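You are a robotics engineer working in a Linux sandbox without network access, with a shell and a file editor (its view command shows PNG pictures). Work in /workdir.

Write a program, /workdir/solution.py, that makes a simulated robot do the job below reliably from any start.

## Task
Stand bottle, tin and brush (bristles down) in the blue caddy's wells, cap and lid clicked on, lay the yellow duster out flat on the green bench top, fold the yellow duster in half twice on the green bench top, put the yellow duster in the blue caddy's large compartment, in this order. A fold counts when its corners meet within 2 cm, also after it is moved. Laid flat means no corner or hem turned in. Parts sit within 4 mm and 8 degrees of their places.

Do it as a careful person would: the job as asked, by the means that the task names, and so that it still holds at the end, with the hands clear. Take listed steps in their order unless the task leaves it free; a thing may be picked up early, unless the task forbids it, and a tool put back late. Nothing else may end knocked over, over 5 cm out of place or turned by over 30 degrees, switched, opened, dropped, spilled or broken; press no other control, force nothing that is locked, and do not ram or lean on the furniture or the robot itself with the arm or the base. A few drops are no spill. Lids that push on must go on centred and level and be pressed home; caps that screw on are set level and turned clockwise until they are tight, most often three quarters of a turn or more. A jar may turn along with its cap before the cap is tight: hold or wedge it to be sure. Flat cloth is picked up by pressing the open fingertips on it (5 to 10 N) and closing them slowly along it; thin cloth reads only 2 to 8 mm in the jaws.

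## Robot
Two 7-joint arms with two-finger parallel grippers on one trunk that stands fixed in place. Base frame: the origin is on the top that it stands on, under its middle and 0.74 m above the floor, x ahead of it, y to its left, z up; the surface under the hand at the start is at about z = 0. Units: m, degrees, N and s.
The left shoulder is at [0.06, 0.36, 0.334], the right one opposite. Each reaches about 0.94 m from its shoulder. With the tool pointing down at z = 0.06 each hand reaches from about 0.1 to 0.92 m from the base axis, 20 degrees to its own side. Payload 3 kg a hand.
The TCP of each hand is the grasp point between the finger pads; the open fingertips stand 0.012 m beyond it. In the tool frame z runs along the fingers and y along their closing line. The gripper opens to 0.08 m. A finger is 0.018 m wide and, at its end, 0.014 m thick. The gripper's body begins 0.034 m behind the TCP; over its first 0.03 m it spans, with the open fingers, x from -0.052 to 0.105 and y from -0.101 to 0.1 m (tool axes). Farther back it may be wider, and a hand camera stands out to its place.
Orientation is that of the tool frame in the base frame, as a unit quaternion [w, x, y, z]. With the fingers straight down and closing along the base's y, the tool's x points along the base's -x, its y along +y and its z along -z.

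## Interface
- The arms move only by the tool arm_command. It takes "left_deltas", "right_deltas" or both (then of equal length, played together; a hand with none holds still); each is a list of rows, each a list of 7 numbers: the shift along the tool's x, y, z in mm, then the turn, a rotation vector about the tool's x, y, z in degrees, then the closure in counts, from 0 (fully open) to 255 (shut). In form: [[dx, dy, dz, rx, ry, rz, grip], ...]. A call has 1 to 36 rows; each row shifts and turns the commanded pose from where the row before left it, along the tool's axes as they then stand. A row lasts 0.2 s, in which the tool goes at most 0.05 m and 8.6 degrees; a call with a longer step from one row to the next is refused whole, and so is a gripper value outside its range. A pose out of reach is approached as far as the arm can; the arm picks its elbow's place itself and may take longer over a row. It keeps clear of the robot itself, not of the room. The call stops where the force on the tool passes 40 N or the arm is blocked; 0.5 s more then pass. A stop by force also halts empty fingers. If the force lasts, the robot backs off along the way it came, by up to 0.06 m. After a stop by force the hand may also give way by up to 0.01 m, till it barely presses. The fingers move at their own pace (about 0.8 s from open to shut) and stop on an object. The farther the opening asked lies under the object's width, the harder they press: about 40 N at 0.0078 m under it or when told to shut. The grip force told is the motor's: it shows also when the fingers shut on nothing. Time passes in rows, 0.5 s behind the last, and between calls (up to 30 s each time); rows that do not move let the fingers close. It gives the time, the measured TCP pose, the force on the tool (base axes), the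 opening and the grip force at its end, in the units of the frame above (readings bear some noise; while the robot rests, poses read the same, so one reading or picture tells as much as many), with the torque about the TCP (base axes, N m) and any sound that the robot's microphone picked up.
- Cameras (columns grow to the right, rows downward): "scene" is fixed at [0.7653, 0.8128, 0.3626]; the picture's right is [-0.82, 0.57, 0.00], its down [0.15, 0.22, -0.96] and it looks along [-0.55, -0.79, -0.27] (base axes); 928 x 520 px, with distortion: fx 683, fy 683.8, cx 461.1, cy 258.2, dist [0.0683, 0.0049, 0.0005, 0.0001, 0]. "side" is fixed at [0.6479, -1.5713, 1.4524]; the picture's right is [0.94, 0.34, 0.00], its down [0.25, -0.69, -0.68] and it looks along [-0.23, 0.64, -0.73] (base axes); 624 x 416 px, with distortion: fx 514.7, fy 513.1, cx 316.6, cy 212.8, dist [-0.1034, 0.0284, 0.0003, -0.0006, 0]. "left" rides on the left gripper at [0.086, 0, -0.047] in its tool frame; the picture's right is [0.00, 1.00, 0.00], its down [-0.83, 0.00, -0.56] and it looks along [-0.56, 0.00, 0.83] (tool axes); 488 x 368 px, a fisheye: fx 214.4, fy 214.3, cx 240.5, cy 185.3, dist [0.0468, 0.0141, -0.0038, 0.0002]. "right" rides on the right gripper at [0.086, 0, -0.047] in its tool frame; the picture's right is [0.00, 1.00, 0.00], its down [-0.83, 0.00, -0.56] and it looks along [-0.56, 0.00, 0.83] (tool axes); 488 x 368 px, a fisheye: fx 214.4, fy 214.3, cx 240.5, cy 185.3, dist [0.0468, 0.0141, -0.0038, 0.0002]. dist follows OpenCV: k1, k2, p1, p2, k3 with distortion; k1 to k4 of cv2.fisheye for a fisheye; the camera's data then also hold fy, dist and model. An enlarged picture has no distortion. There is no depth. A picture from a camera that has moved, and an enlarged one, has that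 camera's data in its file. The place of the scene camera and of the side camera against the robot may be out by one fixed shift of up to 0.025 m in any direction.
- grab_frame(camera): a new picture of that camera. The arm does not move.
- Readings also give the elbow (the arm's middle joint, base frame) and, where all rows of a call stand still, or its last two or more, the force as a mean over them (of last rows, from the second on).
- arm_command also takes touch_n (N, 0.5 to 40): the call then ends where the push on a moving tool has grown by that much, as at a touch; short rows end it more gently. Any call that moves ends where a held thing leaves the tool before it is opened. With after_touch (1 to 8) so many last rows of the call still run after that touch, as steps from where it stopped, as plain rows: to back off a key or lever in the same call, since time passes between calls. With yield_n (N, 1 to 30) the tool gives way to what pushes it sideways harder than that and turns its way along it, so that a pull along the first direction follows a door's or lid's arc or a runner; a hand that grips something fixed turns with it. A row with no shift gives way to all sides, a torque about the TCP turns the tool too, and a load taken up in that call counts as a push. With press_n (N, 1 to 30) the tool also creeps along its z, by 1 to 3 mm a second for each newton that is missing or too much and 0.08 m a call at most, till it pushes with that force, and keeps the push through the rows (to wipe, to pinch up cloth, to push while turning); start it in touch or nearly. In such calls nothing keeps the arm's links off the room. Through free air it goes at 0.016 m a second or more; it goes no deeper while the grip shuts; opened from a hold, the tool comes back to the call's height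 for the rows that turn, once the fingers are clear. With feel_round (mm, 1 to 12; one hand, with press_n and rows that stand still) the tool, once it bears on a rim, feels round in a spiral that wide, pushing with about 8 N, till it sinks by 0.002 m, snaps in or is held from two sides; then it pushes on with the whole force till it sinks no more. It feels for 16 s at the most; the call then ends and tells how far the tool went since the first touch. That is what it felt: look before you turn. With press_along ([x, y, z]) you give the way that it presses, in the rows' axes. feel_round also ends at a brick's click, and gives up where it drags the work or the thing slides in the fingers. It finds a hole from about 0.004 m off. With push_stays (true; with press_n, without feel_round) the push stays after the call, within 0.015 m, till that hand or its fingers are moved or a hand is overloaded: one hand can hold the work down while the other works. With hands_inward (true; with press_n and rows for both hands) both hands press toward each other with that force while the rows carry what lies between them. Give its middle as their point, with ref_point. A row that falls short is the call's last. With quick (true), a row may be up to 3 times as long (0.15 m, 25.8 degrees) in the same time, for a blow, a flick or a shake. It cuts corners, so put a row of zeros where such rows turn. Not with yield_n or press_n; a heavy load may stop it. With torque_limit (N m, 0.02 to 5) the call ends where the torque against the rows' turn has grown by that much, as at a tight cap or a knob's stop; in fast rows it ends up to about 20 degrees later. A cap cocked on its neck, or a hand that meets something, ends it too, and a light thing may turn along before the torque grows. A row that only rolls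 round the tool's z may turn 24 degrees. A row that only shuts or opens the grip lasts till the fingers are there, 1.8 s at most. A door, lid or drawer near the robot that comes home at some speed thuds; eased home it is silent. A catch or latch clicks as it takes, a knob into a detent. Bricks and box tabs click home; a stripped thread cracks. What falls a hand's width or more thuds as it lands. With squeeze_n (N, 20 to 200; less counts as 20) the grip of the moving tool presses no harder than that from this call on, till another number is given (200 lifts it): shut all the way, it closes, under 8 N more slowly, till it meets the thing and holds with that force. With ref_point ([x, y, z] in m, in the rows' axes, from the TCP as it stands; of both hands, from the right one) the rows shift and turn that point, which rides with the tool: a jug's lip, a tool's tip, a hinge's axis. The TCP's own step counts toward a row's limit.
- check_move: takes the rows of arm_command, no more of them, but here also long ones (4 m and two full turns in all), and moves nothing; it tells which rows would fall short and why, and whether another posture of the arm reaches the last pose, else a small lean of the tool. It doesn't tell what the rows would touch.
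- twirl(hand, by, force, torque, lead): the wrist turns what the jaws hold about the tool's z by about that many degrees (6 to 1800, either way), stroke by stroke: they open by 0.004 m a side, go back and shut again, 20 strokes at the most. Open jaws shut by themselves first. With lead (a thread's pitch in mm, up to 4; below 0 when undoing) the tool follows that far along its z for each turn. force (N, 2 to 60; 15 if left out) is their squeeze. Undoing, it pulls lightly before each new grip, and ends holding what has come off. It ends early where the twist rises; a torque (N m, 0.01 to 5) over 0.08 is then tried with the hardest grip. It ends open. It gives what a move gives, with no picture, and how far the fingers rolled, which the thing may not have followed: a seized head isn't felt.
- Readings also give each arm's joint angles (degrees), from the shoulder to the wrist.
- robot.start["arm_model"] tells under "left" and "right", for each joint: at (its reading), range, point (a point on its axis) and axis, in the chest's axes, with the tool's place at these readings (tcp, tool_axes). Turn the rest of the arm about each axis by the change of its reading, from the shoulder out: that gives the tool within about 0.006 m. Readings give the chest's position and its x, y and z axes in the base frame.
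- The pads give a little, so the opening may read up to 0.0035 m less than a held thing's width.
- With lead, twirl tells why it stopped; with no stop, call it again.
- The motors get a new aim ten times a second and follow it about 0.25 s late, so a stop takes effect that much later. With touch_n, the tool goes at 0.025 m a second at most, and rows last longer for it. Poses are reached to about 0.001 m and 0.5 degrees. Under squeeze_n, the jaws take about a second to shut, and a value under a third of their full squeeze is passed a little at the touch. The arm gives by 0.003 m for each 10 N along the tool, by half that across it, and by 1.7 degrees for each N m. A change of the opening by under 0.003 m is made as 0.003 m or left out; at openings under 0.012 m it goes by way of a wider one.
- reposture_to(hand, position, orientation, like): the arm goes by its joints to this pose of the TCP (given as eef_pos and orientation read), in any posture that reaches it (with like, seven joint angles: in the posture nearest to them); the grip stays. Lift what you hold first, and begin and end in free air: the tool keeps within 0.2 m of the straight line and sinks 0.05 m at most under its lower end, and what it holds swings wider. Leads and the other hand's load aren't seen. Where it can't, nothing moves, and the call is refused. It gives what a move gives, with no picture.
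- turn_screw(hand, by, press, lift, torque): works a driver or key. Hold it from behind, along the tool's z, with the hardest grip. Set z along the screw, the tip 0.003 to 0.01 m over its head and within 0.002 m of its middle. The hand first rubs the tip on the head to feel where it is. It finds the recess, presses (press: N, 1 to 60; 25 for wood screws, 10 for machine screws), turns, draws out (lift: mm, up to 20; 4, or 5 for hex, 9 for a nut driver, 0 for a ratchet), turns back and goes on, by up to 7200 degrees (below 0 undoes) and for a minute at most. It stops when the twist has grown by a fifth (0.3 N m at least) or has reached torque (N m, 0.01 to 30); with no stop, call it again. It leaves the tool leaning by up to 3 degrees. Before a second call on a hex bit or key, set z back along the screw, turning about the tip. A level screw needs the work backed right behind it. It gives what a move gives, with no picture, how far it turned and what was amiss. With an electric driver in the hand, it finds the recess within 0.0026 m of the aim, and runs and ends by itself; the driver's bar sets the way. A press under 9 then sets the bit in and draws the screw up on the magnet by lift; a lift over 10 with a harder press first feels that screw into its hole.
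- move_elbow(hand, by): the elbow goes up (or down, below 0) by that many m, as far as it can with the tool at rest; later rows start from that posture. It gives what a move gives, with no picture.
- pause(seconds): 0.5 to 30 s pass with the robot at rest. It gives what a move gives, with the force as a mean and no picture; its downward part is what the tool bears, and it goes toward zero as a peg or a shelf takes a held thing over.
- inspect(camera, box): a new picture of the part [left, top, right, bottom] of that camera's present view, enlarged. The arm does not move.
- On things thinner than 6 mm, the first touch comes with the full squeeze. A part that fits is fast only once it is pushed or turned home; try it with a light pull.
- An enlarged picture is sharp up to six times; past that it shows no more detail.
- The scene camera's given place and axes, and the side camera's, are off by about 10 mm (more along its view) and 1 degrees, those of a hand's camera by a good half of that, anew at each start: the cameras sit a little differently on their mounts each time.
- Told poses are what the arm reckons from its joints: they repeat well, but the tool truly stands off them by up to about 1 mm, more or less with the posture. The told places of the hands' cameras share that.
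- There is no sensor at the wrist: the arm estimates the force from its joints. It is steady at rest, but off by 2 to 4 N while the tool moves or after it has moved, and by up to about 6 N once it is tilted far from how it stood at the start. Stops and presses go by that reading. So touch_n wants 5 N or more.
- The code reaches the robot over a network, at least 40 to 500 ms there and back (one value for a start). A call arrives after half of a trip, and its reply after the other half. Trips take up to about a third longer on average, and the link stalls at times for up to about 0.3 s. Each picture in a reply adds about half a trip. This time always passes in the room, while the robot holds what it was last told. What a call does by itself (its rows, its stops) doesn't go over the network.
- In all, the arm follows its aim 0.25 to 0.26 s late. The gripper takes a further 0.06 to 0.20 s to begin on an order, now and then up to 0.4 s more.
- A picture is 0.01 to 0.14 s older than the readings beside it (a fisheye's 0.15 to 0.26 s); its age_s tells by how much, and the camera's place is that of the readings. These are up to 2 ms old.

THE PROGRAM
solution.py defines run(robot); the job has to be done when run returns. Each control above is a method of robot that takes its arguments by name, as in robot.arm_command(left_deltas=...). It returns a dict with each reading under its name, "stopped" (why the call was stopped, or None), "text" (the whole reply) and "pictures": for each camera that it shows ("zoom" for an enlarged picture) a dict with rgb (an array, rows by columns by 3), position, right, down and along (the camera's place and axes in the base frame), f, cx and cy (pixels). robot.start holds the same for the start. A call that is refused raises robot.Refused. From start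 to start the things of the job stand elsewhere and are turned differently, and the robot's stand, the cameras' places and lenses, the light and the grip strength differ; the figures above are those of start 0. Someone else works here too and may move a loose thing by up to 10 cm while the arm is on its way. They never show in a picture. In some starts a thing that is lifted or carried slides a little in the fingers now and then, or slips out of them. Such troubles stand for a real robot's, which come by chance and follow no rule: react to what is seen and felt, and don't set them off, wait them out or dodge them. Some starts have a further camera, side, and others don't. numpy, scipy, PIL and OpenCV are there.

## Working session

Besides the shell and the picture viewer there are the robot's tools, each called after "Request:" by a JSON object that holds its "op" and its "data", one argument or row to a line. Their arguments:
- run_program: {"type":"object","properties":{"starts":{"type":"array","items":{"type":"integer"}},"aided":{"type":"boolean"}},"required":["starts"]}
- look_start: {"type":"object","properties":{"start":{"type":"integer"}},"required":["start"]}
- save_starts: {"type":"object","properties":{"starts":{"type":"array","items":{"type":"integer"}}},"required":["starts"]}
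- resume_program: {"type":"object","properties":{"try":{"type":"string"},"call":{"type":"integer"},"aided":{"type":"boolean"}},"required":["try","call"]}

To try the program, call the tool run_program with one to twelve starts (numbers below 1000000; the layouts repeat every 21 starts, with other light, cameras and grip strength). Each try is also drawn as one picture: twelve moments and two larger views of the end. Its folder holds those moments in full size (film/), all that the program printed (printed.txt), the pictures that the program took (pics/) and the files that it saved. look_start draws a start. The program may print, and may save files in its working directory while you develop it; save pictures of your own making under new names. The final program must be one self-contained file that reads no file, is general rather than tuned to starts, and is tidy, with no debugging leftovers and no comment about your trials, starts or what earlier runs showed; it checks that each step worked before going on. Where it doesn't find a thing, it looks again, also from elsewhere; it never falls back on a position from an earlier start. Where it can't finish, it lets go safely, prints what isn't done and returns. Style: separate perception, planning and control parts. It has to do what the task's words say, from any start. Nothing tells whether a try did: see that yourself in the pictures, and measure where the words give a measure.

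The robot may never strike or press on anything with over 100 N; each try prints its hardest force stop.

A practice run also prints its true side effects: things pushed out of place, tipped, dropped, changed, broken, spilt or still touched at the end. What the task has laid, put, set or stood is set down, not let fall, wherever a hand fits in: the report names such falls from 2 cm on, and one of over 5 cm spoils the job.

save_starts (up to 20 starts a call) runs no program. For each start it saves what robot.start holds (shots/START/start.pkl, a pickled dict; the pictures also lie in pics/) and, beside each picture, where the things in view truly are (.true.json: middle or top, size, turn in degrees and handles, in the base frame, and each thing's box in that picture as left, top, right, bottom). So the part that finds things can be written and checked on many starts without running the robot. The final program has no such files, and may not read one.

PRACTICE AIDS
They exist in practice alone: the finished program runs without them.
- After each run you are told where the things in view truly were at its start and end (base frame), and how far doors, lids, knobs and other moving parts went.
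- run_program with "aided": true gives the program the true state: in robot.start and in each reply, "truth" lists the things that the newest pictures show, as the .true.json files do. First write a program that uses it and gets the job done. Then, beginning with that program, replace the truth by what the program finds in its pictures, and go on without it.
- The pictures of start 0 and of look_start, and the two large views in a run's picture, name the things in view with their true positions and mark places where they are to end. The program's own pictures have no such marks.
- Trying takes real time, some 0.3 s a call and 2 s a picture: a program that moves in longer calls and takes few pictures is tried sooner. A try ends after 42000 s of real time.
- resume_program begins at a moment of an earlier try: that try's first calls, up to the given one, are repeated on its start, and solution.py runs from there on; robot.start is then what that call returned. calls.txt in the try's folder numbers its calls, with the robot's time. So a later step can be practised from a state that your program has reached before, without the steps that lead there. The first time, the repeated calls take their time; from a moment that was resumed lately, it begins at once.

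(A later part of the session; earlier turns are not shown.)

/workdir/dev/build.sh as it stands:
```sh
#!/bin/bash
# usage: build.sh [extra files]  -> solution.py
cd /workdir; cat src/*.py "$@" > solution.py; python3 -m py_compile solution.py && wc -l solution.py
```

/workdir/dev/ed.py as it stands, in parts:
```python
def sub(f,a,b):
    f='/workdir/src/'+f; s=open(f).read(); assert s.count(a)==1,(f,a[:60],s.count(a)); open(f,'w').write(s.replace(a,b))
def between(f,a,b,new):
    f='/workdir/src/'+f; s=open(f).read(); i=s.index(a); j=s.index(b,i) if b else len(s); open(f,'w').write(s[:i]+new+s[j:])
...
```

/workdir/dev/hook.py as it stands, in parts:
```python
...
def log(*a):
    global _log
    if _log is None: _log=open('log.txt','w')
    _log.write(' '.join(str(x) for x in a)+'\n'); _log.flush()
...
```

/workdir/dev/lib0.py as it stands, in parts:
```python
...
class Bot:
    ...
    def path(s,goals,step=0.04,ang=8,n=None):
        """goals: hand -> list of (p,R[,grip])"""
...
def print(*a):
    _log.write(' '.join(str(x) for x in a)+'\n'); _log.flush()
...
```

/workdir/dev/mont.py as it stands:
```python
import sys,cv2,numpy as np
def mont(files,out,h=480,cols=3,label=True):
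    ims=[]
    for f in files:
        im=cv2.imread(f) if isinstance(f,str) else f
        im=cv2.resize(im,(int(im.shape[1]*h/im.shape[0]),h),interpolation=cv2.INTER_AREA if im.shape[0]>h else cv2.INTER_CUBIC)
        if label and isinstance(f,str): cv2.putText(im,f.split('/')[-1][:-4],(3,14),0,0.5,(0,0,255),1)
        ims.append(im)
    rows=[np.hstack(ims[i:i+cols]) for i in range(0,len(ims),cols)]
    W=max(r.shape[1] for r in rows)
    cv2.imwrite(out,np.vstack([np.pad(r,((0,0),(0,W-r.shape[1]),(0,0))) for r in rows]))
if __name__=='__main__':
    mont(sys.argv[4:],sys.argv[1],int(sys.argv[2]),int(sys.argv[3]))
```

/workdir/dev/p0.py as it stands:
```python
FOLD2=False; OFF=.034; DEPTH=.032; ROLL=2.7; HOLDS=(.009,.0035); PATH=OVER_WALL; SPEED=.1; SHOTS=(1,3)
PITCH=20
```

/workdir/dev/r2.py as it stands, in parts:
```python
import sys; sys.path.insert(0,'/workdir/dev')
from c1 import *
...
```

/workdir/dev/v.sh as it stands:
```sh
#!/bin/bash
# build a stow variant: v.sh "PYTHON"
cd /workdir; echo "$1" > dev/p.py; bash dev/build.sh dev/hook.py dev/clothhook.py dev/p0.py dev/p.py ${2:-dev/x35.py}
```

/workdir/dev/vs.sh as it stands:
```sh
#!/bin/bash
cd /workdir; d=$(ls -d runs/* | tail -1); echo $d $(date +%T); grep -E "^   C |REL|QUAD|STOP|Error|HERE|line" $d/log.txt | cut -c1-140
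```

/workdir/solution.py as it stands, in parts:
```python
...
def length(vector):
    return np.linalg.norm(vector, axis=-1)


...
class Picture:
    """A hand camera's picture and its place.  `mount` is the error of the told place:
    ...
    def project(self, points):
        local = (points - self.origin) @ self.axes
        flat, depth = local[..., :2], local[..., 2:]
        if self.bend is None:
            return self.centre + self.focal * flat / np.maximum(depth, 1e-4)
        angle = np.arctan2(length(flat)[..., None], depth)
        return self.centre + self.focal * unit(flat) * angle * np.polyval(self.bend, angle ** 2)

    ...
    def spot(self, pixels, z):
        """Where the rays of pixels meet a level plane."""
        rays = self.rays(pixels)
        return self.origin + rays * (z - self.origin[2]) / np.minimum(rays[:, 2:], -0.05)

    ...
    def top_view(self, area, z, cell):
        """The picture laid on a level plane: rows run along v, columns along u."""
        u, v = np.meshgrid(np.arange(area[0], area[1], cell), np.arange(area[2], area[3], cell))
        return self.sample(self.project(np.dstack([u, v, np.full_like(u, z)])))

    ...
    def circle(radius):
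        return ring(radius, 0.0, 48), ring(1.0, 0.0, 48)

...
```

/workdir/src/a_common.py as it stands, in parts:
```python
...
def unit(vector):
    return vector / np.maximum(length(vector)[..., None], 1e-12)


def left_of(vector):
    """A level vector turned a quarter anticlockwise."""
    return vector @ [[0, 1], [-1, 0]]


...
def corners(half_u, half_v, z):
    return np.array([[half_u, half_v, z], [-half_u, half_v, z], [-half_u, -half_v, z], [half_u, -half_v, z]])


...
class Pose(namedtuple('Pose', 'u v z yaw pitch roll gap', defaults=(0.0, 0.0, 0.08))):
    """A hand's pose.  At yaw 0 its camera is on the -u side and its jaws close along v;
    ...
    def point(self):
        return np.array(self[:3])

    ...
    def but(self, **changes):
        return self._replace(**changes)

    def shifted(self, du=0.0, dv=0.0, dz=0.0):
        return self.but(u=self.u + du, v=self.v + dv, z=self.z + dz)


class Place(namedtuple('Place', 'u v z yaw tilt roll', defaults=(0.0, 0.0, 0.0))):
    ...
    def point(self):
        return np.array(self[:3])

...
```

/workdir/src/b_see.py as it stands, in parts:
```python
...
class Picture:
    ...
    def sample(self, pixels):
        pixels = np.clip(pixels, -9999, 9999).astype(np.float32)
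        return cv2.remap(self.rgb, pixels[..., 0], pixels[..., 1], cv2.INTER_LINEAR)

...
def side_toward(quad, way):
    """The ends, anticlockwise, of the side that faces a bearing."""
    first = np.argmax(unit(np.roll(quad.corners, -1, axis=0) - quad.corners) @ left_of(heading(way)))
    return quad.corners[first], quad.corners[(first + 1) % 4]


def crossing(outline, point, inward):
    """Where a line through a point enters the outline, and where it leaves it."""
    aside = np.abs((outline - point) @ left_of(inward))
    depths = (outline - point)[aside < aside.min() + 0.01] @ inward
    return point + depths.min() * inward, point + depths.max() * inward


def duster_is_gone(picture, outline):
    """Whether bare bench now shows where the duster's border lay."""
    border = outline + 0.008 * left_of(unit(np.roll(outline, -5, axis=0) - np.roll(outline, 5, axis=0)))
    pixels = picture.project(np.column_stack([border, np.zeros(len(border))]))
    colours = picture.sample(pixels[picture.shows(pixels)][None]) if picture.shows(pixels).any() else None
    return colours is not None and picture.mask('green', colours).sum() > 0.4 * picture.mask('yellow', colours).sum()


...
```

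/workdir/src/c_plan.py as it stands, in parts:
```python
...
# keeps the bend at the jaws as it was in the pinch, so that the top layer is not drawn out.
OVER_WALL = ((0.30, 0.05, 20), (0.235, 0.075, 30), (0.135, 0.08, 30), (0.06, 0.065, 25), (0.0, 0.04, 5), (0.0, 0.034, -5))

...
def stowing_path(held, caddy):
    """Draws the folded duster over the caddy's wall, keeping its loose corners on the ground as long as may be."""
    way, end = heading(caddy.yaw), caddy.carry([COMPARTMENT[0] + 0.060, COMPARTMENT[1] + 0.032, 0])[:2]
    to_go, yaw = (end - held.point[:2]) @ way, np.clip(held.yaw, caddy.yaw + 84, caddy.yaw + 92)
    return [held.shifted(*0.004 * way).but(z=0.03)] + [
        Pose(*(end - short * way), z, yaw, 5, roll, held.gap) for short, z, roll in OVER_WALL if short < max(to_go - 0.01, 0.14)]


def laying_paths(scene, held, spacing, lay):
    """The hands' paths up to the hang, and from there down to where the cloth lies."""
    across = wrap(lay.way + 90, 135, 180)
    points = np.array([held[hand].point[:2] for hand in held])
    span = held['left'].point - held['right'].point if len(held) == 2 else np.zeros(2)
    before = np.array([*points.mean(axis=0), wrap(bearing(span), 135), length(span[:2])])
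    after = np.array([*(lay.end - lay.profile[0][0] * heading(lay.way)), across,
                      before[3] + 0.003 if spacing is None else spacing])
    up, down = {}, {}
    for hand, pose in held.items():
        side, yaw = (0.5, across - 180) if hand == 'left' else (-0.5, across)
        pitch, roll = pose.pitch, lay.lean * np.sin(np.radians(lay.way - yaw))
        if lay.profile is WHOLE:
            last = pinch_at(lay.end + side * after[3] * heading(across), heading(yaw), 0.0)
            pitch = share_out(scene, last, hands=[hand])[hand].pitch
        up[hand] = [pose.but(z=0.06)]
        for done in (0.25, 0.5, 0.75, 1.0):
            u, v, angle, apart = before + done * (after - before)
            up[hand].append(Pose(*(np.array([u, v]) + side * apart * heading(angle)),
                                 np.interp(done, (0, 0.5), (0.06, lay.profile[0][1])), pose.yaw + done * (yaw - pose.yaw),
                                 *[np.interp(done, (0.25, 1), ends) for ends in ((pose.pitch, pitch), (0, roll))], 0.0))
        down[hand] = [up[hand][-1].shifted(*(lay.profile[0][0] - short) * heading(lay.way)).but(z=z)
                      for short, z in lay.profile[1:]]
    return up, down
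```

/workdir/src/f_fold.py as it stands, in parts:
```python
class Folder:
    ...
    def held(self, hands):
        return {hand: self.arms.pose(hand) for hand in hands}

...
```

View /workdir/my/m.png

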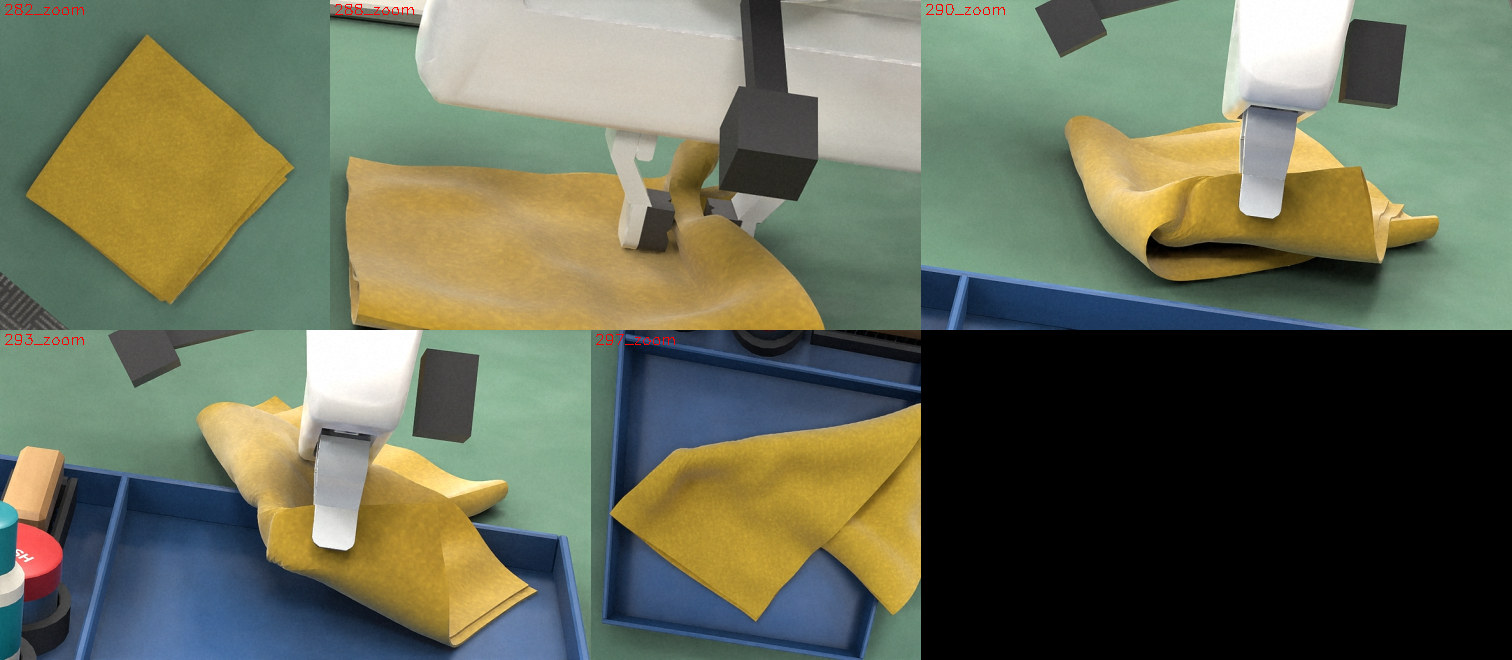

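```bash
cd /workdir; cat dev/x35.py dev/x36.py; for r in 078 079 080; do echo $r; grep -E "REL|STOP" runs/${r}_start4/log.txt | cut -c1-150; done
```

```text
def run(robot):
    "resumed after fold 1 or fold 2: stow variants"
    try:
        r,st=station_for(robot); f=Folder(st); A=f.arms; sc=st.scene
        if FOLD2:
            trace(Folder,'take','lift_end',enter=True); f.fold_again()
        f.outline=duster_outline(f.eye.zoom(np.append(truec(r).mean(axis=0)[:2]+.072,.009),.12),.009); quad=fit_quad(f.outline); rel(r,'bench'); log('   HERE',r.n)
        hems,closed=side_toward(quad,0); inward=left_of(unit(closed-hems))
        edge,_=crossing(f.outline,closed-OFF*unit(closed-hems),inward)
        p=edge_pinch(edge,inward,closed-hems,DEPTH,0.009); p=p.but(roll=p.roll*ROLL/2.7)
        f.take(share_out(sc,p),8,sweep=inward,holds=HOLDS); rel(r,'shut %.4f'%A.gap('right'))
        held=A.pose('right')
        path=[held.shifted(.004).but(z=.03)]+[Pose(*p,held.gap) for p in PATH]
        for a,b in SPLIT:
            A.move({'right':path[a:b]},Pace(SPEED,40,False)); rel(r,'%.4f'%A.gap('right'))
            if b<len(path): scene_zoom(r,A.pose('right').point*[1,1,.5]-[.03,.03,0],.12)
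        f.let_go(['right']); rel(r,'end')
        A.move({'right':f.eye.over(.62,.28,.3,100)},FAST,rest=2); f.eye.zoom(np.array([.62,.28,.01]),.12)
    except Exception: log(traceback.format_exc()); print('crash')
def run(robot):
    "resumed after fold 2: the program's own stow"
    try:
        r,st=station_for(robot); cloth_hooks(r,False,False); f=Folder(st); f.stow()
    except Exception: log(traceback.format_exc()); print('crash')
078
   REL bench [[5, -3, -7, 6], [-2, -3, 7, -1], [2, 1, -3, -2]] at [0.169 0.232 0.005] max3 16 max2 16
   REL shut 0.0130 [[4, -3, -7, 6], [-3, -3, 6, -1], [3, 1, -2, -2]] at [0.171 0.233 0.004] max3 15 max2 15
   REL 0.300 0.0123 [[6, -5, -5, 4], [-4, -1, 8, -3], [2, 1, -3, -2]] at [0.244 0.244 0.005] max3 17 max2 16
   REL 0.235 0.0123 [[7, -4, -7, 4], [-3, -2, 8, -3], [2, 1, -3, -2]] at [0.335 0.234 0.005] max3 18 max2 17
   REL 0.135 0.0123 [[7, -5, -7, 4], [-4, -1, 8, -3], [2, 1, -3, -2]] at [0.425 0.237 0.005] max3 19 max2 18
   REL 0.060 0.0123 [[4, -3, -4, 3], [-6, 0, 8, -2], [-3, 7, 4, -7]] at [0.514 0.234 0.029] max3 18 max2 16
   REL 0.000 0.0123 [[10, -6, -7, 4], [-5, -1, 8, -2], [3, 2, -2, -1]] at [0.537 0.234 0.008] max3 22 max2 21
   REL 0.000 0.0123 [[10, -6, -7, 4], [-5, -1, 8, -2], [3, 2, -2, -1]] at [0.537 0.234 0.008] max3 22 max2 21
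   REL end [[10, -6, -7, 3], [-5, -1, 8, -2], [3, 2, -2, -1]] at [0.538 0.233 0.008] max3 23 max2 22
079
   REL bench [[5, -3, -7, 6], [-2, -3, 7, -1], [2, 1, -3, -2]] at [0.169 0.232 0.005] max3 16 max2 16
     STOP stopped in row 7 (right hand): the held thing left the tool; the commanded pose is now the measured 
     STOP stopped in row 1 (right hand): the held thing left the tool; the commanded pose is now the measured 
   REL shut 0.0343 [[6, -4, -8, 6], [-4, -2, 6, 0], [3, 2, -2, -2]] at [0.168 0.229 0.004] max3 18 max2 17
   REL 0.300 0.0343 [[8, -5, -8, 5], [-4, -2, 6, 0], [3, 2, -2, -2]] at [0.168 0.229 0.004] max3 20 max2 19
   REL 0.235 0.0343 [[8, -5, -8, 5], [-4, -2, 6, 0], [3, 2, -2, -2]] at [0.168 0.229 0.004] max3 20 max2 19
   REL 0.135 0.0343 [[8, -5, -8, 5], [-4, -2, 6, 0], [3, 2, -2, -2]] at [0.168 0.229 0.004] max3 20 max2 19
   REL 0.060 0.0343 [[8, -5, -8, 5], [-4, -2, 6, 0], [3, 2, -2, -2]] at [0.168 0.229 0.004] max3 20 max2 19
   REL 0.000 0.0343 [[8, -5, -8, 5], [-4, -2, 6, 0], [3, 2, -2, -2]] at [0.168 0.229 0.004] max3 20 max2 19
   REL 0.000 0.0343 [[8, -5, -8, 5], [-4, -2, 6, 0], [3, 2, -2, -2]] at [0.168 0.229 0.004] max3 20 max2 19
   REL end [[8, -5, -8, 5], [-4, -2, 6, 0], [3, 2, -2, -2]] at [0.168 0.229 0.004] max3 20 max2 19
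080
   REL bench [[5, -3, -7, 6], [-2, -3, 7, -1], [2, 1, -3, -2]] at [0.169 0.232 0.005] max3 16 max2 16
   REL shut 0.0040 [[8, -5, -8, 5], [-5, -2, 7, 0], [3, 2, -2, -2]] at [0.167 0.229 0.004] max3 20 max2 19
   REL 0.300 0.0037 [[9, -3, -8, 2], [-4, -3, 6, 1], [2, 2, -2, -2]] at [0.273 0.185 0.004] max3 20 max2 20
   REL 0.235 0.0035 [[8, -4, -8, 4], [-2, -3, 5, 1], [3, 2, -2, -2]] at [0.359 0.174 0.004] max3 19 max2 18
   REL 0.135 0.0035 [[9, -3, -8, 2], [-2, -3, 4, 1], [4, 2, -3, -3]] at [0.46  0.171 0.004] max3 19 max2 18
   REL 0.060 0.0035 [[9, -1, -7, 0], [-2, -2, 2, 2], [3, 4, -3, -4]] at [0.534 0.176 0.028] max3 18 max2 17
   REL 0.000 0.0035 [[9, -2, -7, 0], [0, -1, 1, -1], [4, 6, -5, -6]] at [0.565 0.18  0.017] max3 18 max2 16
   REL 0.000 0.0035 [[10, -2, -7, 0], [-1, -1, 2, -1], [6, 6, -5, -6]] at [0.565 0.179 0.015] max3 20 max2 17
   REL end [[9, -2, -7, -1], [-1, -1, 3, -1], [4, 6, -5, -6]] at [0.562 0.179 0.014] max3 19 max2 17
```

```bash
cd /workdir && bash dev/v.sh "SPLIT=((0,3),(3,4),(4,5),(5,12)); PATH=[(.38,.312,.04,90,5,20),(.46,.312,.052,90,5,30),(.545,.312,.052,90,5,30),(.62,.312,.05,90,5,25),(.68,.312,.04,90,5,5),(.68,.312,.034,90,5,-5)]" dev/x35.py
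```

```text
1740 solution.py
```

Request:
{"op": "resume_program", "data": {
  "try": "078_start4",
  "call": 240,
  "aided": true
}}

```text
start 4: the program ran to its end; ended at 394 s after 16 calls; force stops 0; side effects: none; picture: runs/089_start4/film.png
truly, at the start (base frame, m): spray bottle middle [0.025, 0.18, 0.051], turned 133.0 degrees; polish tin middle [0.111, 0.212, 0.025], turned 133.0 degrees; grille brush middle [0.219, 0.311, 0.025], turned 133.0 degrees; teal cap middle [0.081, 0.135, 0.02], turned 133.0 degrees; red lid middle [0.17, 0.267, 0.014], turned 133.0 degrees; yellow duster middle [0.354, -0.015, 0.019], its own corners [[0.332, -0.123, 0.001], [0.287, -0.022, 0.001], [0.302, -0.011, 0.013], [0.46, -0.025, 0.001]], 25% lying open; green bench top top [0.248, -0.177, 0.0], turned 135.0 degrees; blue caddy's large compartment top [0.636, -0.24, 0.004], turned 135.0 degrees; blue caddy middle [0.608, -0.269, 0.013], turned 135.0 degrees
truly, at the end (base frame, m): spray bottle middle [0.59, -0.396, 0.047], turned 137.0 degrees; polish tin middle [0.546, -0.352, 0.021], turned 2.0 degrees; grille brush middle [0.491, -0.299, 0.021], turned 136.0 degrees; teal cap middle [0.59, -0.396, 0.084], turned 147.0 degrees; red lid middle [0.546, -0.352, 0.037], turned 11.0 degrees; yellow duster middle [0.639, -0.237, 0.008], its own corners [[0.547, -0.225, 0.011], [0.539, -0.214, 0.01], [0.544, -0.207, 0.007], [0.543, -0.221, 0.007]], 27% lying open; green bench top top [0.248, -0.177, 0.0], turned 135.0 degrees; blue caddy's large compartment top [0.637, -0.241, 0.004], turned 135.0 degrees; blue caddy middle [0.609, -0.27, 0.013], turned 135.0 degrees; care kit board middle [0.134, 0.233, 0.004], turned 133.0 degrees
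```

```bash
cd /workdir && bash dev/vs.sh; d=$(ls -d runs/* | tail -1); python3 dev/mont.py my/m.png 330 2 $(ls $d/pics/*zoom*.png | tail -4)
```

```text
runs/089_start4 14:35:00
   REL bench [[5, -3, -7, 6], [-2, -3, 7, -1], [2, 1, -3, -2]] at [0.169 0.232 0.005] max3 16 max2 16
   HERE 1
   REL shut 0.0125 [[4, -3, -7, 6], [-3, -3, 6, -1], [3, 1, -2, -2]] at [0.172 0.232 0.004] max3 15 max2 15
   REL 0.0121 [[6, -5, -5, 4], [-3, -1, 8, -3], [2, 1, -3, -2]] at [0.329 0.238 0.005] max3 17 max2 16
   REL 0.0121 [[6, -5, -6, 4], [-4, -1, 8, -3], [2, 1, -3, -2]] at [0.411 0.237 0.005] max3 18 max2 17
   REL 0.0121 [[4, -1, -4, 2], [-5, 0, 7, -3], [-2, 6, 3, -6]] at [0.509 0.235 0.042] max3 15 max2 14
   REL 0.0121 [[9, -5, -6, 3], [-3, -1, 7, -3], [3, 2, -2, -1]] at [0.537 0.231 0.008] max3 19 max2 18
   REL end [[8, -5, -6, 3], [-3, -1, 7, -3], [2, 1, -2, -2]] at [0.537 0.231 0.009] max3 19 max2 18
```

View /workdir/my/m.png

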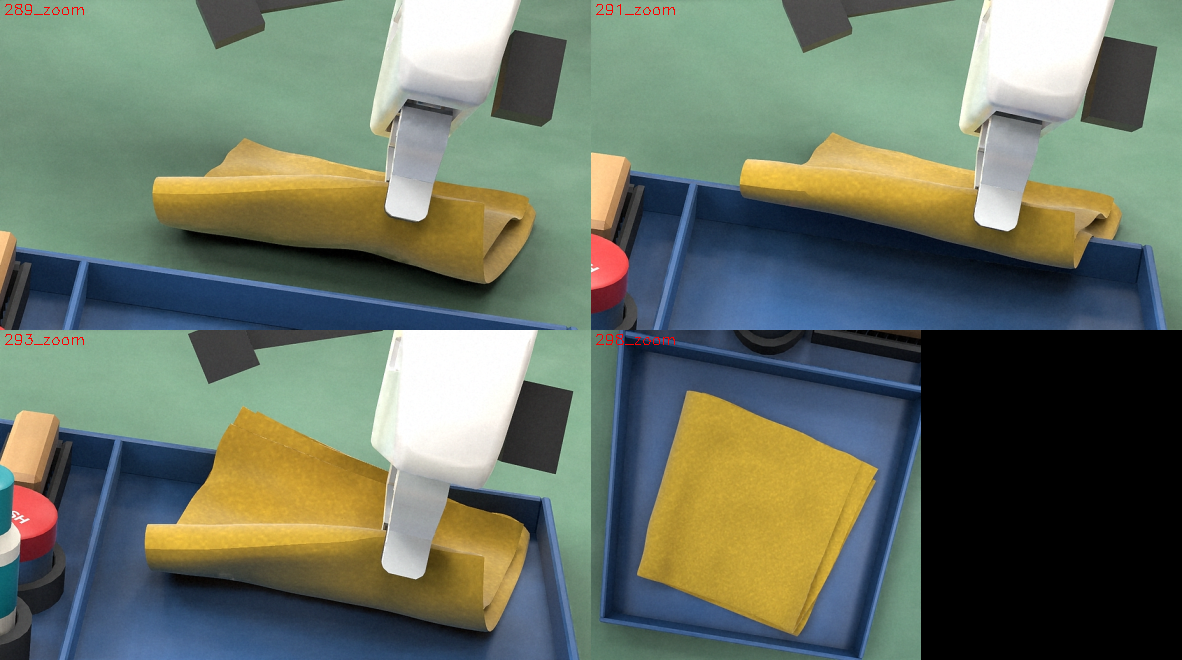

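```bash
cd /workdir; sed -i 's/path=\[held.shifted(.004).but(z=.03)\]/path=[held.shifted(.006).but(z=.026,roll=FIRST)]/' dev/x35.py; bash dev/v.sh "FIRST=12; SPLIT=((0,2),(2,3),(3,5),(5,6),(6,12)); PATH=[(.36,.335,.034,90,5,24),(.46,.312,.048,90,5,33),(.545,.312,.05,90,5,34),(.62,.312,.05,90,5,29),(.68,.312,.042,90,5,20),(.68,.312,.032,90,5,-5)]" dev/x35.py
```

```text
1740 solution.py
```

Request:
{"op": "resume_program", "data": {
  "try": "078_start4",
  "call": 240,
  "aided": true
}}

```text
start 4: the program ran to its end; ended at 396 s after 18 calls; force stops 0; side effects: none; picture: runs/090_start4/film.png
truly, at the start (base frame, m): spray bottle middle [0.025, 0.18, 0.051], turned 133.0 degrees; polish tin middle [0.111, 0.212, 0.025], turned 133.0 degrees; grille brush middle [0.219, 0.311, 0.025], turned 133.0 degrees; teal cap middle [0.081, 0.135, 0.02], turned 133.0 degrees; red lid middle [0.17, 0.267, 0.014], turned 133.0 degrees; yellow duster middle [0.354, -0.015, 0.019], its own corners [[0.332, -0.123, 0.001], [0.287, -0.022, 0.001], [0.302, -0.011, 0.013], [0.46, -0.025, 0.001]], 25% lying open; green bench top top [0.248, -0.177, 0.0], turned 135.0 degrees; blue caddy's large compartment top [0.636, -0.24, 0.004], turned 135.0 degrees; blue caddy middle [0.608, -0.269, 0.013], turned 135.0 degrees
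truly, at the end (base frame, m): spray bottle middle [0.59, -0.396, 0.047], turned 137.0 degrees; polish tin middle [0.546, -0.352, 0.021], turned 2.0 degrees; grille brush middle [0.491, -0.299, 0.021], turned 136.0 degrees; teal cap middle [0.59, -0.396, 0.084], turned 147.0 degrees; red lid middle [0.546, -0.352, 0.037], turned 11.0 degrees; yellow duster middle [0.645, -0.241, 0.008], its own corners [[0.553, -0.225, 0.011], [0.546, -0.216, 0.011], [0.55, -0.21, 0.007], [0.549, -0.223, 0.007]], 27% lying open; green bench top top [0.248, -0.177, 0.0], turned 135.0 degrees; blue caddy's large compartment top [0.637, -0.241, 0.004], turned 135.0 degrees; blue caddy middle [0.609, -0.27, 0.013], turned 135.0 degrees; care kit board middle [0.134, 0.233, 0.004], turned 133.0 degrees
```

```bash
cd /workdir && bash dev/vs.sh; d=$(ls -d runs/* | tail -1); python3 dev/mont.py my/m.png 300 3 $(ls $d/pics/*zoom*.png | tail -5)
```

```text
runs/090_start4 14:38:43
   REL bench [[5, -3, -7, 6], [-2, -3, 7, -1], [2, 1, -3, -2]] at [0.169 0.232 0.005] max3 16 max2 16
   HERE 1
   REL shut 0.0125 [[5, -3, -7, 6], [-2, -3, 6, -1], [3, 1, -2, -2]] at [0.171 0.232 0.004] max3 15 max2 15
   REL 0.0121 [[5, -4, -5, 5], [-2, -2, 7, -3], [2, 1, -3, -2]] at [0.225 0.252 0.005] max3 14 max2 14
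   REL 0.0121 [[4, -4, -5, 5], [-3, -1, 8, -4], [2, 1, -3, -2]] at [0.327 0.244 0.005] max3 15 max2 15
   REL 0.0121 [[3, -1, -3, 1], [-3, 0, 6, -4], [-1, 5, 3, -7]] at [0.51  0.235 0.041] max3 15 max2 11
   REL 0.0121 [[6, -4, -5, 3], [-2, 0, 6, -4], [2, 2, -2, -2]] at [0.543 0.234 0.009] max3 15 max2 14
   REL 0.0121 [[6, -4, -5, 3], [-2, 0, 6, -4], [2, 1, -2, -2]] at [0.543 0.234 0.009] max3 15 max2 14
   REL end [[7, -4, -6, 3], [-2, -1, 6, -4], [2, 2, -2, -2]] at [0.543 0.234 0.009] max3 16 max2 15
```

View /workdir/my/m.png

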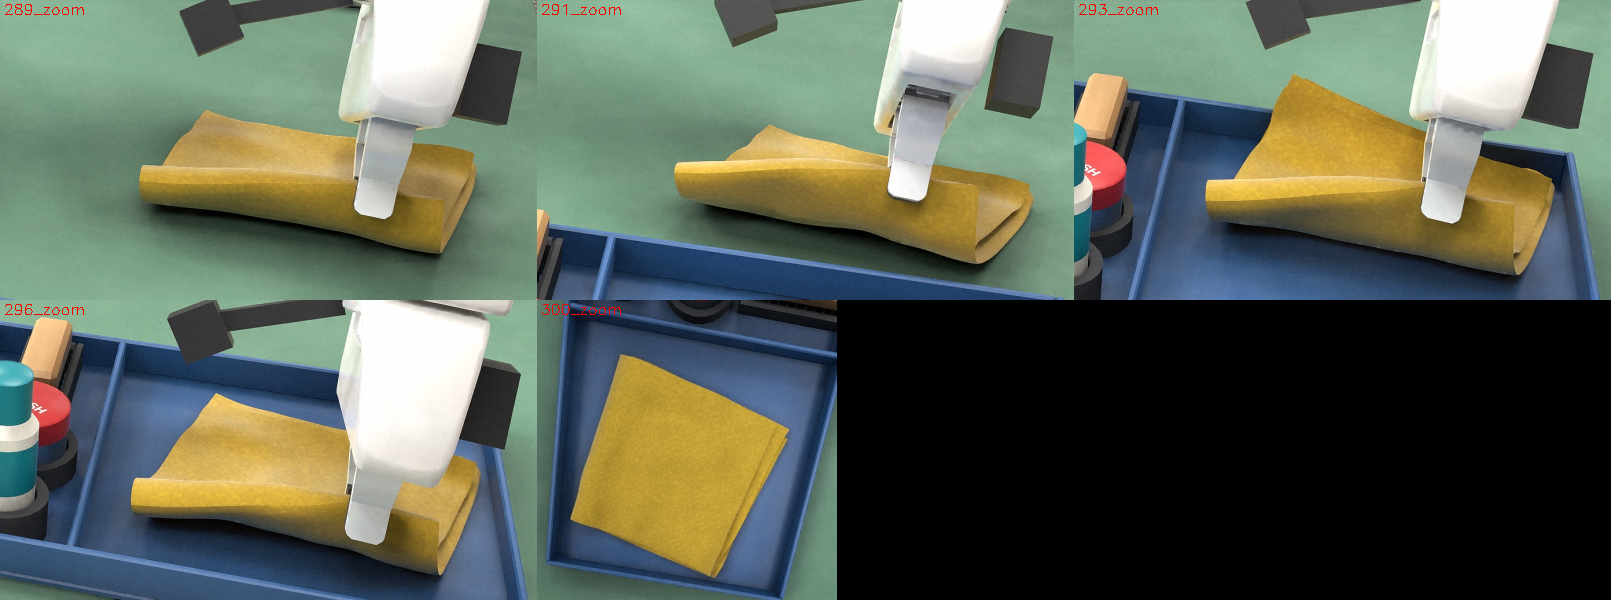

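```bash
cd /workdir; cat dev/ed.py; cat > /tmp/e.py <<'EOF'
import sys; sys.path.insert(0,'/workdir/dev')
from ed import *
sub(C,"OVER_WALL = ((0.30, 0.05, 20), (0.235, 0.075, 30), (0.135, 0.08, 30), (0.06, 0.065, 25), (0.0, 0.04, 5), (0.0, 0.034, -5))",
      "OVER_WALL = ((0.22, 0.048, 33), (0.135, 0.05, 34), (0.06, 0.05, 29), (0.0, 0.042, 20), (0.0, 0.032, -5))")
between(C,"    to_go, yaw = (end - held.point[:2]) @ way","def laying_paths",'''    to_go, yaw = (end - held.point[:2]) @ way, np.clip(held.yaw, caddy.yaw + 84, caddy.yaw + 92)
    rest = [Pose(*(end - short * way), z, yaw, 5, roll, held.gap) for short, z, roll in OVER_WALL if short < max(to_go - 0.01, 0.14)]
    first = held.shifted(*0.006 * way).but(z=0.026, roll=12)
    return [first, first.shifted(*(rest[0].point - first.point) / 3).but(z=0.034, roll=24), *rest]


''')
EOF
python3 /tmp/e.py; sed -n '/^def stowing_path/,/^def laying/p' src/c_plan.py; ls runs/*/corner*.pkl
```

```text
def sub(f,a,b):
    f='/workdir/src/'+f; s=open(f).read(); assert s.count(a)==1,(f,a[:60],s.count(a)); open(f,'w').write(s.replace(a,b))
def between(f,a,b,new):
    f='/workdir/src/'+f; s=open(f).read(); i=s.index(a); j=s.index(b,i) if b else len(s); open(f,'w').write(s[:i]+new+s[j:])
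A,B,C,D,E,F,G='a_common.py','b_see.py','c_plan.py','d_control.py','e_job.py','f_fold.py','g_run.py'
def stowing_path(held, caddy):
    """Draws the folded duster over the caddy's wall, keeping its loose corners on the ground as long as may be."""
    way, end = heading(caddy.yaw), caddy.carry([COMPARTMENT[0] + 0.060, COMPARTMENT[1] + 0.032, 0])[:2]
    to_go, yaw = (end - held.point[:2]) @ way, np.clip(held.yaw, caddy.yaw + 84, caddy.yaw + 92)
    rest = [Pose(*(end - short * way), z, yaw, 5, roll, held.gap) for short, z, roll in OVER_WALL if short < max(to_go - 0.01, 0.14)]
    first = held.shifted(*0.006 * way).but(z=0.026, roll=12)
    return [first, first.shifted(*(rest[0].point - first.point) / 3).but(z=0.034, roll=24), *rest]


def laying_paths(scene, held, spacing, lay):
runs/057_start10/corner73.pkl
runs/057_start10/corner87.pkl
runs/061_start13/corner82.pkl
runs/061_start13/corner95.pkl
runs/068_start15/corner82.pkl
runs/068_start15/corner96.pkl
runs/072_start16/corner64.pkl
runs/072_start16/corner78.pkl
runs/072_start17/corner82.pkl
runs/072_start17/corner95.pkl
```

```bash
cd /workdir && bash dev/build.sh >/dev/null && cp solution.py /tmp/sol.py && cat > /tmp/c.py <<'EOF'
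import sys,glob,pickle; sys.path.insert(0,'/tmp')
from sol import *
tiles=[]
for f in sorted(glob.glob('/workdir/runs/*/corner*.pkl')):
    d,q,C,z=pickle.load(open(f,'rb')); p=Picture.__new__(Picture); p.__dict__=d
    c=C.mean(axis=0); zz=C[:,2].mean(); area=(c[0]-.025,c[0]+.055,c[1]-.025,c[1]+.055); cell=.00025
    im=np.clip(p.top_view(area,zz,cell),0,255).astype(np.uint8).copy()
    for i,x in enumerate(C):
        s=p.spot(p.project(x[None]),zz)[0]; px=((s[0]-area[0])/cell,(s[1]-area[2])/cell)
        cv2.circle(im,(int(px[0]),int(px[1])),2,[(255,0,0),(0,0,255),(255,0,255),(0,0,0)][i],-1)
    im=im[::-1][:320,:320].copy(); cv2.putText(im,f.split('/')[-2][4:]+' %.0f'%(1000*length(C[:,None]-C[None]).max()),(3,14),0,.5,(255,255,255)); tiles.append(im)
    print(f,p.rgb.shape,(1000*(C-c)).round().T.tolist())
M=np.vstack([np.hstack(tiles[:5]),np.hstack(tiles[5:])]); cv2.imwrite('/workdir/my/m.png',M[...,::-1])
EOF
python3 /tmp/c.py
```

```text
/workdir/runs/057_start10/corner73.pkl (488, 488, 3) [[3.0, -3.0, -3.0, 3.0], [-3.0, -1.0, 4.0, 1.0], [7.0, 1.0, -4.0, -4.0]]
/workdir/runs/057_start10/corner87.pkl (488, 488, 3) [[17.0, -6.0, -7.0, -4.0], [-6.0, 4.0, 2.0, -0.0], [7.0, 5.0, -5.0, -6.0]]
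/workdir/runs/061_start13/corner82.pkl (488, 488, 3) [[-6.0, -8.0, -1.0, 15.0], [3.0, -6.0, -8.0, 11.0], [7.0, 6.0, -7.0, -7.0]]
/workdir/runs/061_start13/corner95.pkl (488, 488, 3) [[10.0, -5.0, -4.0, -1.0], [4.0, -0.0, -4.0, 0.0], [6.0, 8.0, -6.0, -7.0]]
/workdir/runs/068_start15/corner82.pkl (488, 488, 3) [[0.0, -5.0, 7.0, -2.0], [-6.0, 3.0, 6.0, -2.0], [-1.0, 3.0, 3.0, -3.0]]
/workdir/runs/068_start15/corner96.pkl (488, 488, 3) [[-6.0, -6.0, 17.0, -5.0], [-2.0, 7.0, -5.0, -1.0], [-1.0, 2.0, 5.0, -4.0]]
/workdir/runs/072_start16/corner64.pkl (488, 488, 3) [[1.0, -5.0, 1.0, 3.0], [3.0, -0.0, -4.0, 1.0], [3.0, 2.0, -1.0, -3.0]]
/workdir/runs/072_start16/corner78.pkl (488, 488, 3) [[9.0, -5.0, -3.0, -0.0], [0.0, 3.0, -2.0, -1.0], [1.0, 3.0, -1.0, -3.0]]
/workdir/runs/072_start17/corner82.pkl (488, 488, 3) [[1.0, -3.0, -2.0, 4.0], [0.0, -2.0, 2.0, 0.0], [6.0, 6.0, -5.0, -6.0]]
/workdir/runs/072_start17/corner95.pkl (488, 488, 3) [[5.0, -2.0, -3.0, 1.0], [-1.0, 1.0, 1.0, -1.0], [7.0, 6.0, -6.0, -6.0]]
```

View /workdir/my/m.png

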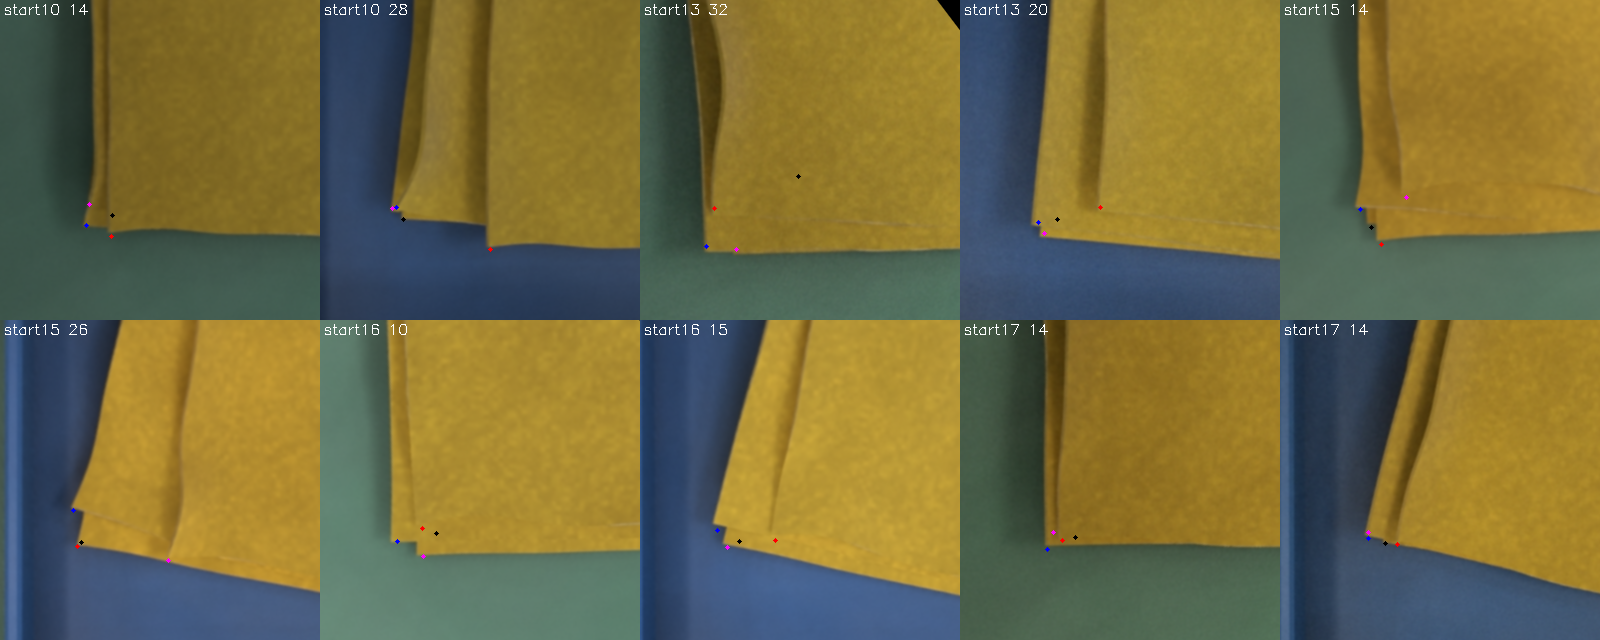

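```bash
cd /workdir && cat dev/c1.py | head -30; cat > /tmp/e.py <<'EOF'
import sys; sys.path.insert(0,'/workdir/dev')
from ed import *
sub(B,'''def duster_is_gone(''','''def stagger(picture, outline, quad):
    """How far the top layer ends inside the twice folded duster's outline, near the loose corners.
    Its edge is the innermost place where shadow gives way to light."""
    closed, loose = side_toward(quad, 180)
    along, depths = unit(closed - loose), np.arange(0.002, 0.045, 0.0005)
    inward, found = -left_of(along), []
    for band in np.arange(0.010, 0.050, 0.001).reshape(5, -1):
        edges = np.array([crossing(outline, loose + way * along, inward, 0.001)[0] for way in band])
        points = np.insert(edges[:, None] + depths[:, None] * inward, 2, 0.011, axis=2)
        light = np.log(picture.sample(picture.project(points))[..., :2].mean(axis=(0, 2)) + 6)
        found.append(depths[2:-2][light[4:] - light[:-4] > 0.055].max(initial=0.0))
    return np.median(found)


def duster_is_gone(''')
sub(B,'''def crossing(outline, point, inward):
    """Where a line through a point enters the outline, and where it leaves it."""
    aside = np.abs((outline - point) @ left_of(inward))
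    depths = (outline - point)[aside < aside.min() + 0.01] @ inward''','''def crossing(outline, point, inward, width=0.01):
    """Where a broad line through a point enters the outline, and where it leaves it."""
    aside = np.abs((outline - point) @ left_of(inward))
    depths = (outline - point)[aside < aside.min() + width] @ inward''')
EOF
python3 /tmp/e.py; bash dev/build.sh; for d in runs/0{57,59,61,62,63,64,67,68,69,70,71,72,76,77,78,79,80,81,82,86,87,89,90}*; do echo -n "$d: $(ls $d/pics 2>/dev/null | grep -c zoom.png)  "; done; grep -nE "REL|inspect" runs/072_start16/log.txt | tail -12
```

```text
import sys; sys.path.insert(0,'/workdir/dev')
import glob,json,pickle,numpy as np,cv2
from PIL import Image
G={}; exec(''.join(open(f).read() for f in sorted(glob.glob('/workdir/src/*.py'))),G); globals().update(G)
def pic(path,k):
    mount,cast,caddy,_=pickle.load(open(f'/workdir/my/station{k}.pkl','rb'))
    d=json.load(open(path[:-4]+'.json')); d=d.get('camera',d); d['rgb']=np.array(Image.open(path).convert('RGB')); return Picture(d,mount,cast)
if __name__=='__main__':
    out=[]
    for run in ['057_start10','061_start12','061_start13','068_start14','068_start15']:
        p=pic(sorted(glob.glob(f'/workdir/runs/{run}/pics/*zoom.png'))[3],int(run.split('start')[1])); o=duster_outline(p,.002)
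        area=(.12,.40,.10,.36); im=np.ascontiguousarray(p.top_view(area,.002,.0005).astype(np.uint8)); px=lambda q: tuple(int(x) for x in (q-[area[0],area[2]])/.0005)
        print(run)
        for t in find_tips(o):
            print('  ',t.point.round(3),round(t.angle),[round(bearing(l)) for l in t.legs]); cv2.circle(im,px(t.point),4,(255,0,0),-1)
            for l in t.legs: cv2.line(im,px(t.point),px(t.point+.023*l),(255,0,0),1)
        for c in ([.322,.148],[.218,.187],[.221,.206],[.343,.308]): cv2.circle(im,px(np.array(c)),3,(0,0,255),-1)
        out.append(im[::-1])
    Image.fromarray(np.hstack([out[0],out[3],out[4]])).save('/workdir/my/m1.png')
1628 solution.py
runs/057_start10: 13  runs/057_start11: 19  runs/059_start10: 7  runs/061_start12: 7  runs/061_start13: 14  runs/062_start13: 1  runs/063_start10: 8  runs/064_start10: 4  runs/067_start10: 6  runs/068_start14: 16  runs/068_start15: 14  runs/069_start10: 5  runs/070_start10: 5  runs/071_start10: 5  runs/072_start16: 12  runs/072_start17: 14  runs/076_start20: 163  runs/076_start4: 53  runs/077_start4: 1  runs/078_start4: 8  runs/079_start4: 5  runs/080_start4: 5  runs/081_start4: 5  runs/082_start4: 0  runs/086_start4: 5  runs/087_start4: 5  runs/089_start4: 5  runs/090_start4: 6  19:  #12 inspect
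25:  #17 inspect
60:  #31 inspect
73:  #36 inspect
106:  #47 inspect
136:  #56 inspect
150:  #62 inspect
151:   REL  [[1, -5, 1, 3], [3, 0, -4, 1], [3, 2, -1, -3]] at [0.171 0.197 0.004] max3 10 max2 9
155:  #64 inspect
176:  #76 inspect
177:   REL  [[9, -5, -3, 0], [0, 3, -2, -1], [1, 3, -1, -3]] at [0.535 0.231 0.01 ] max3 15 max2 14
180:  #78 inspect
```

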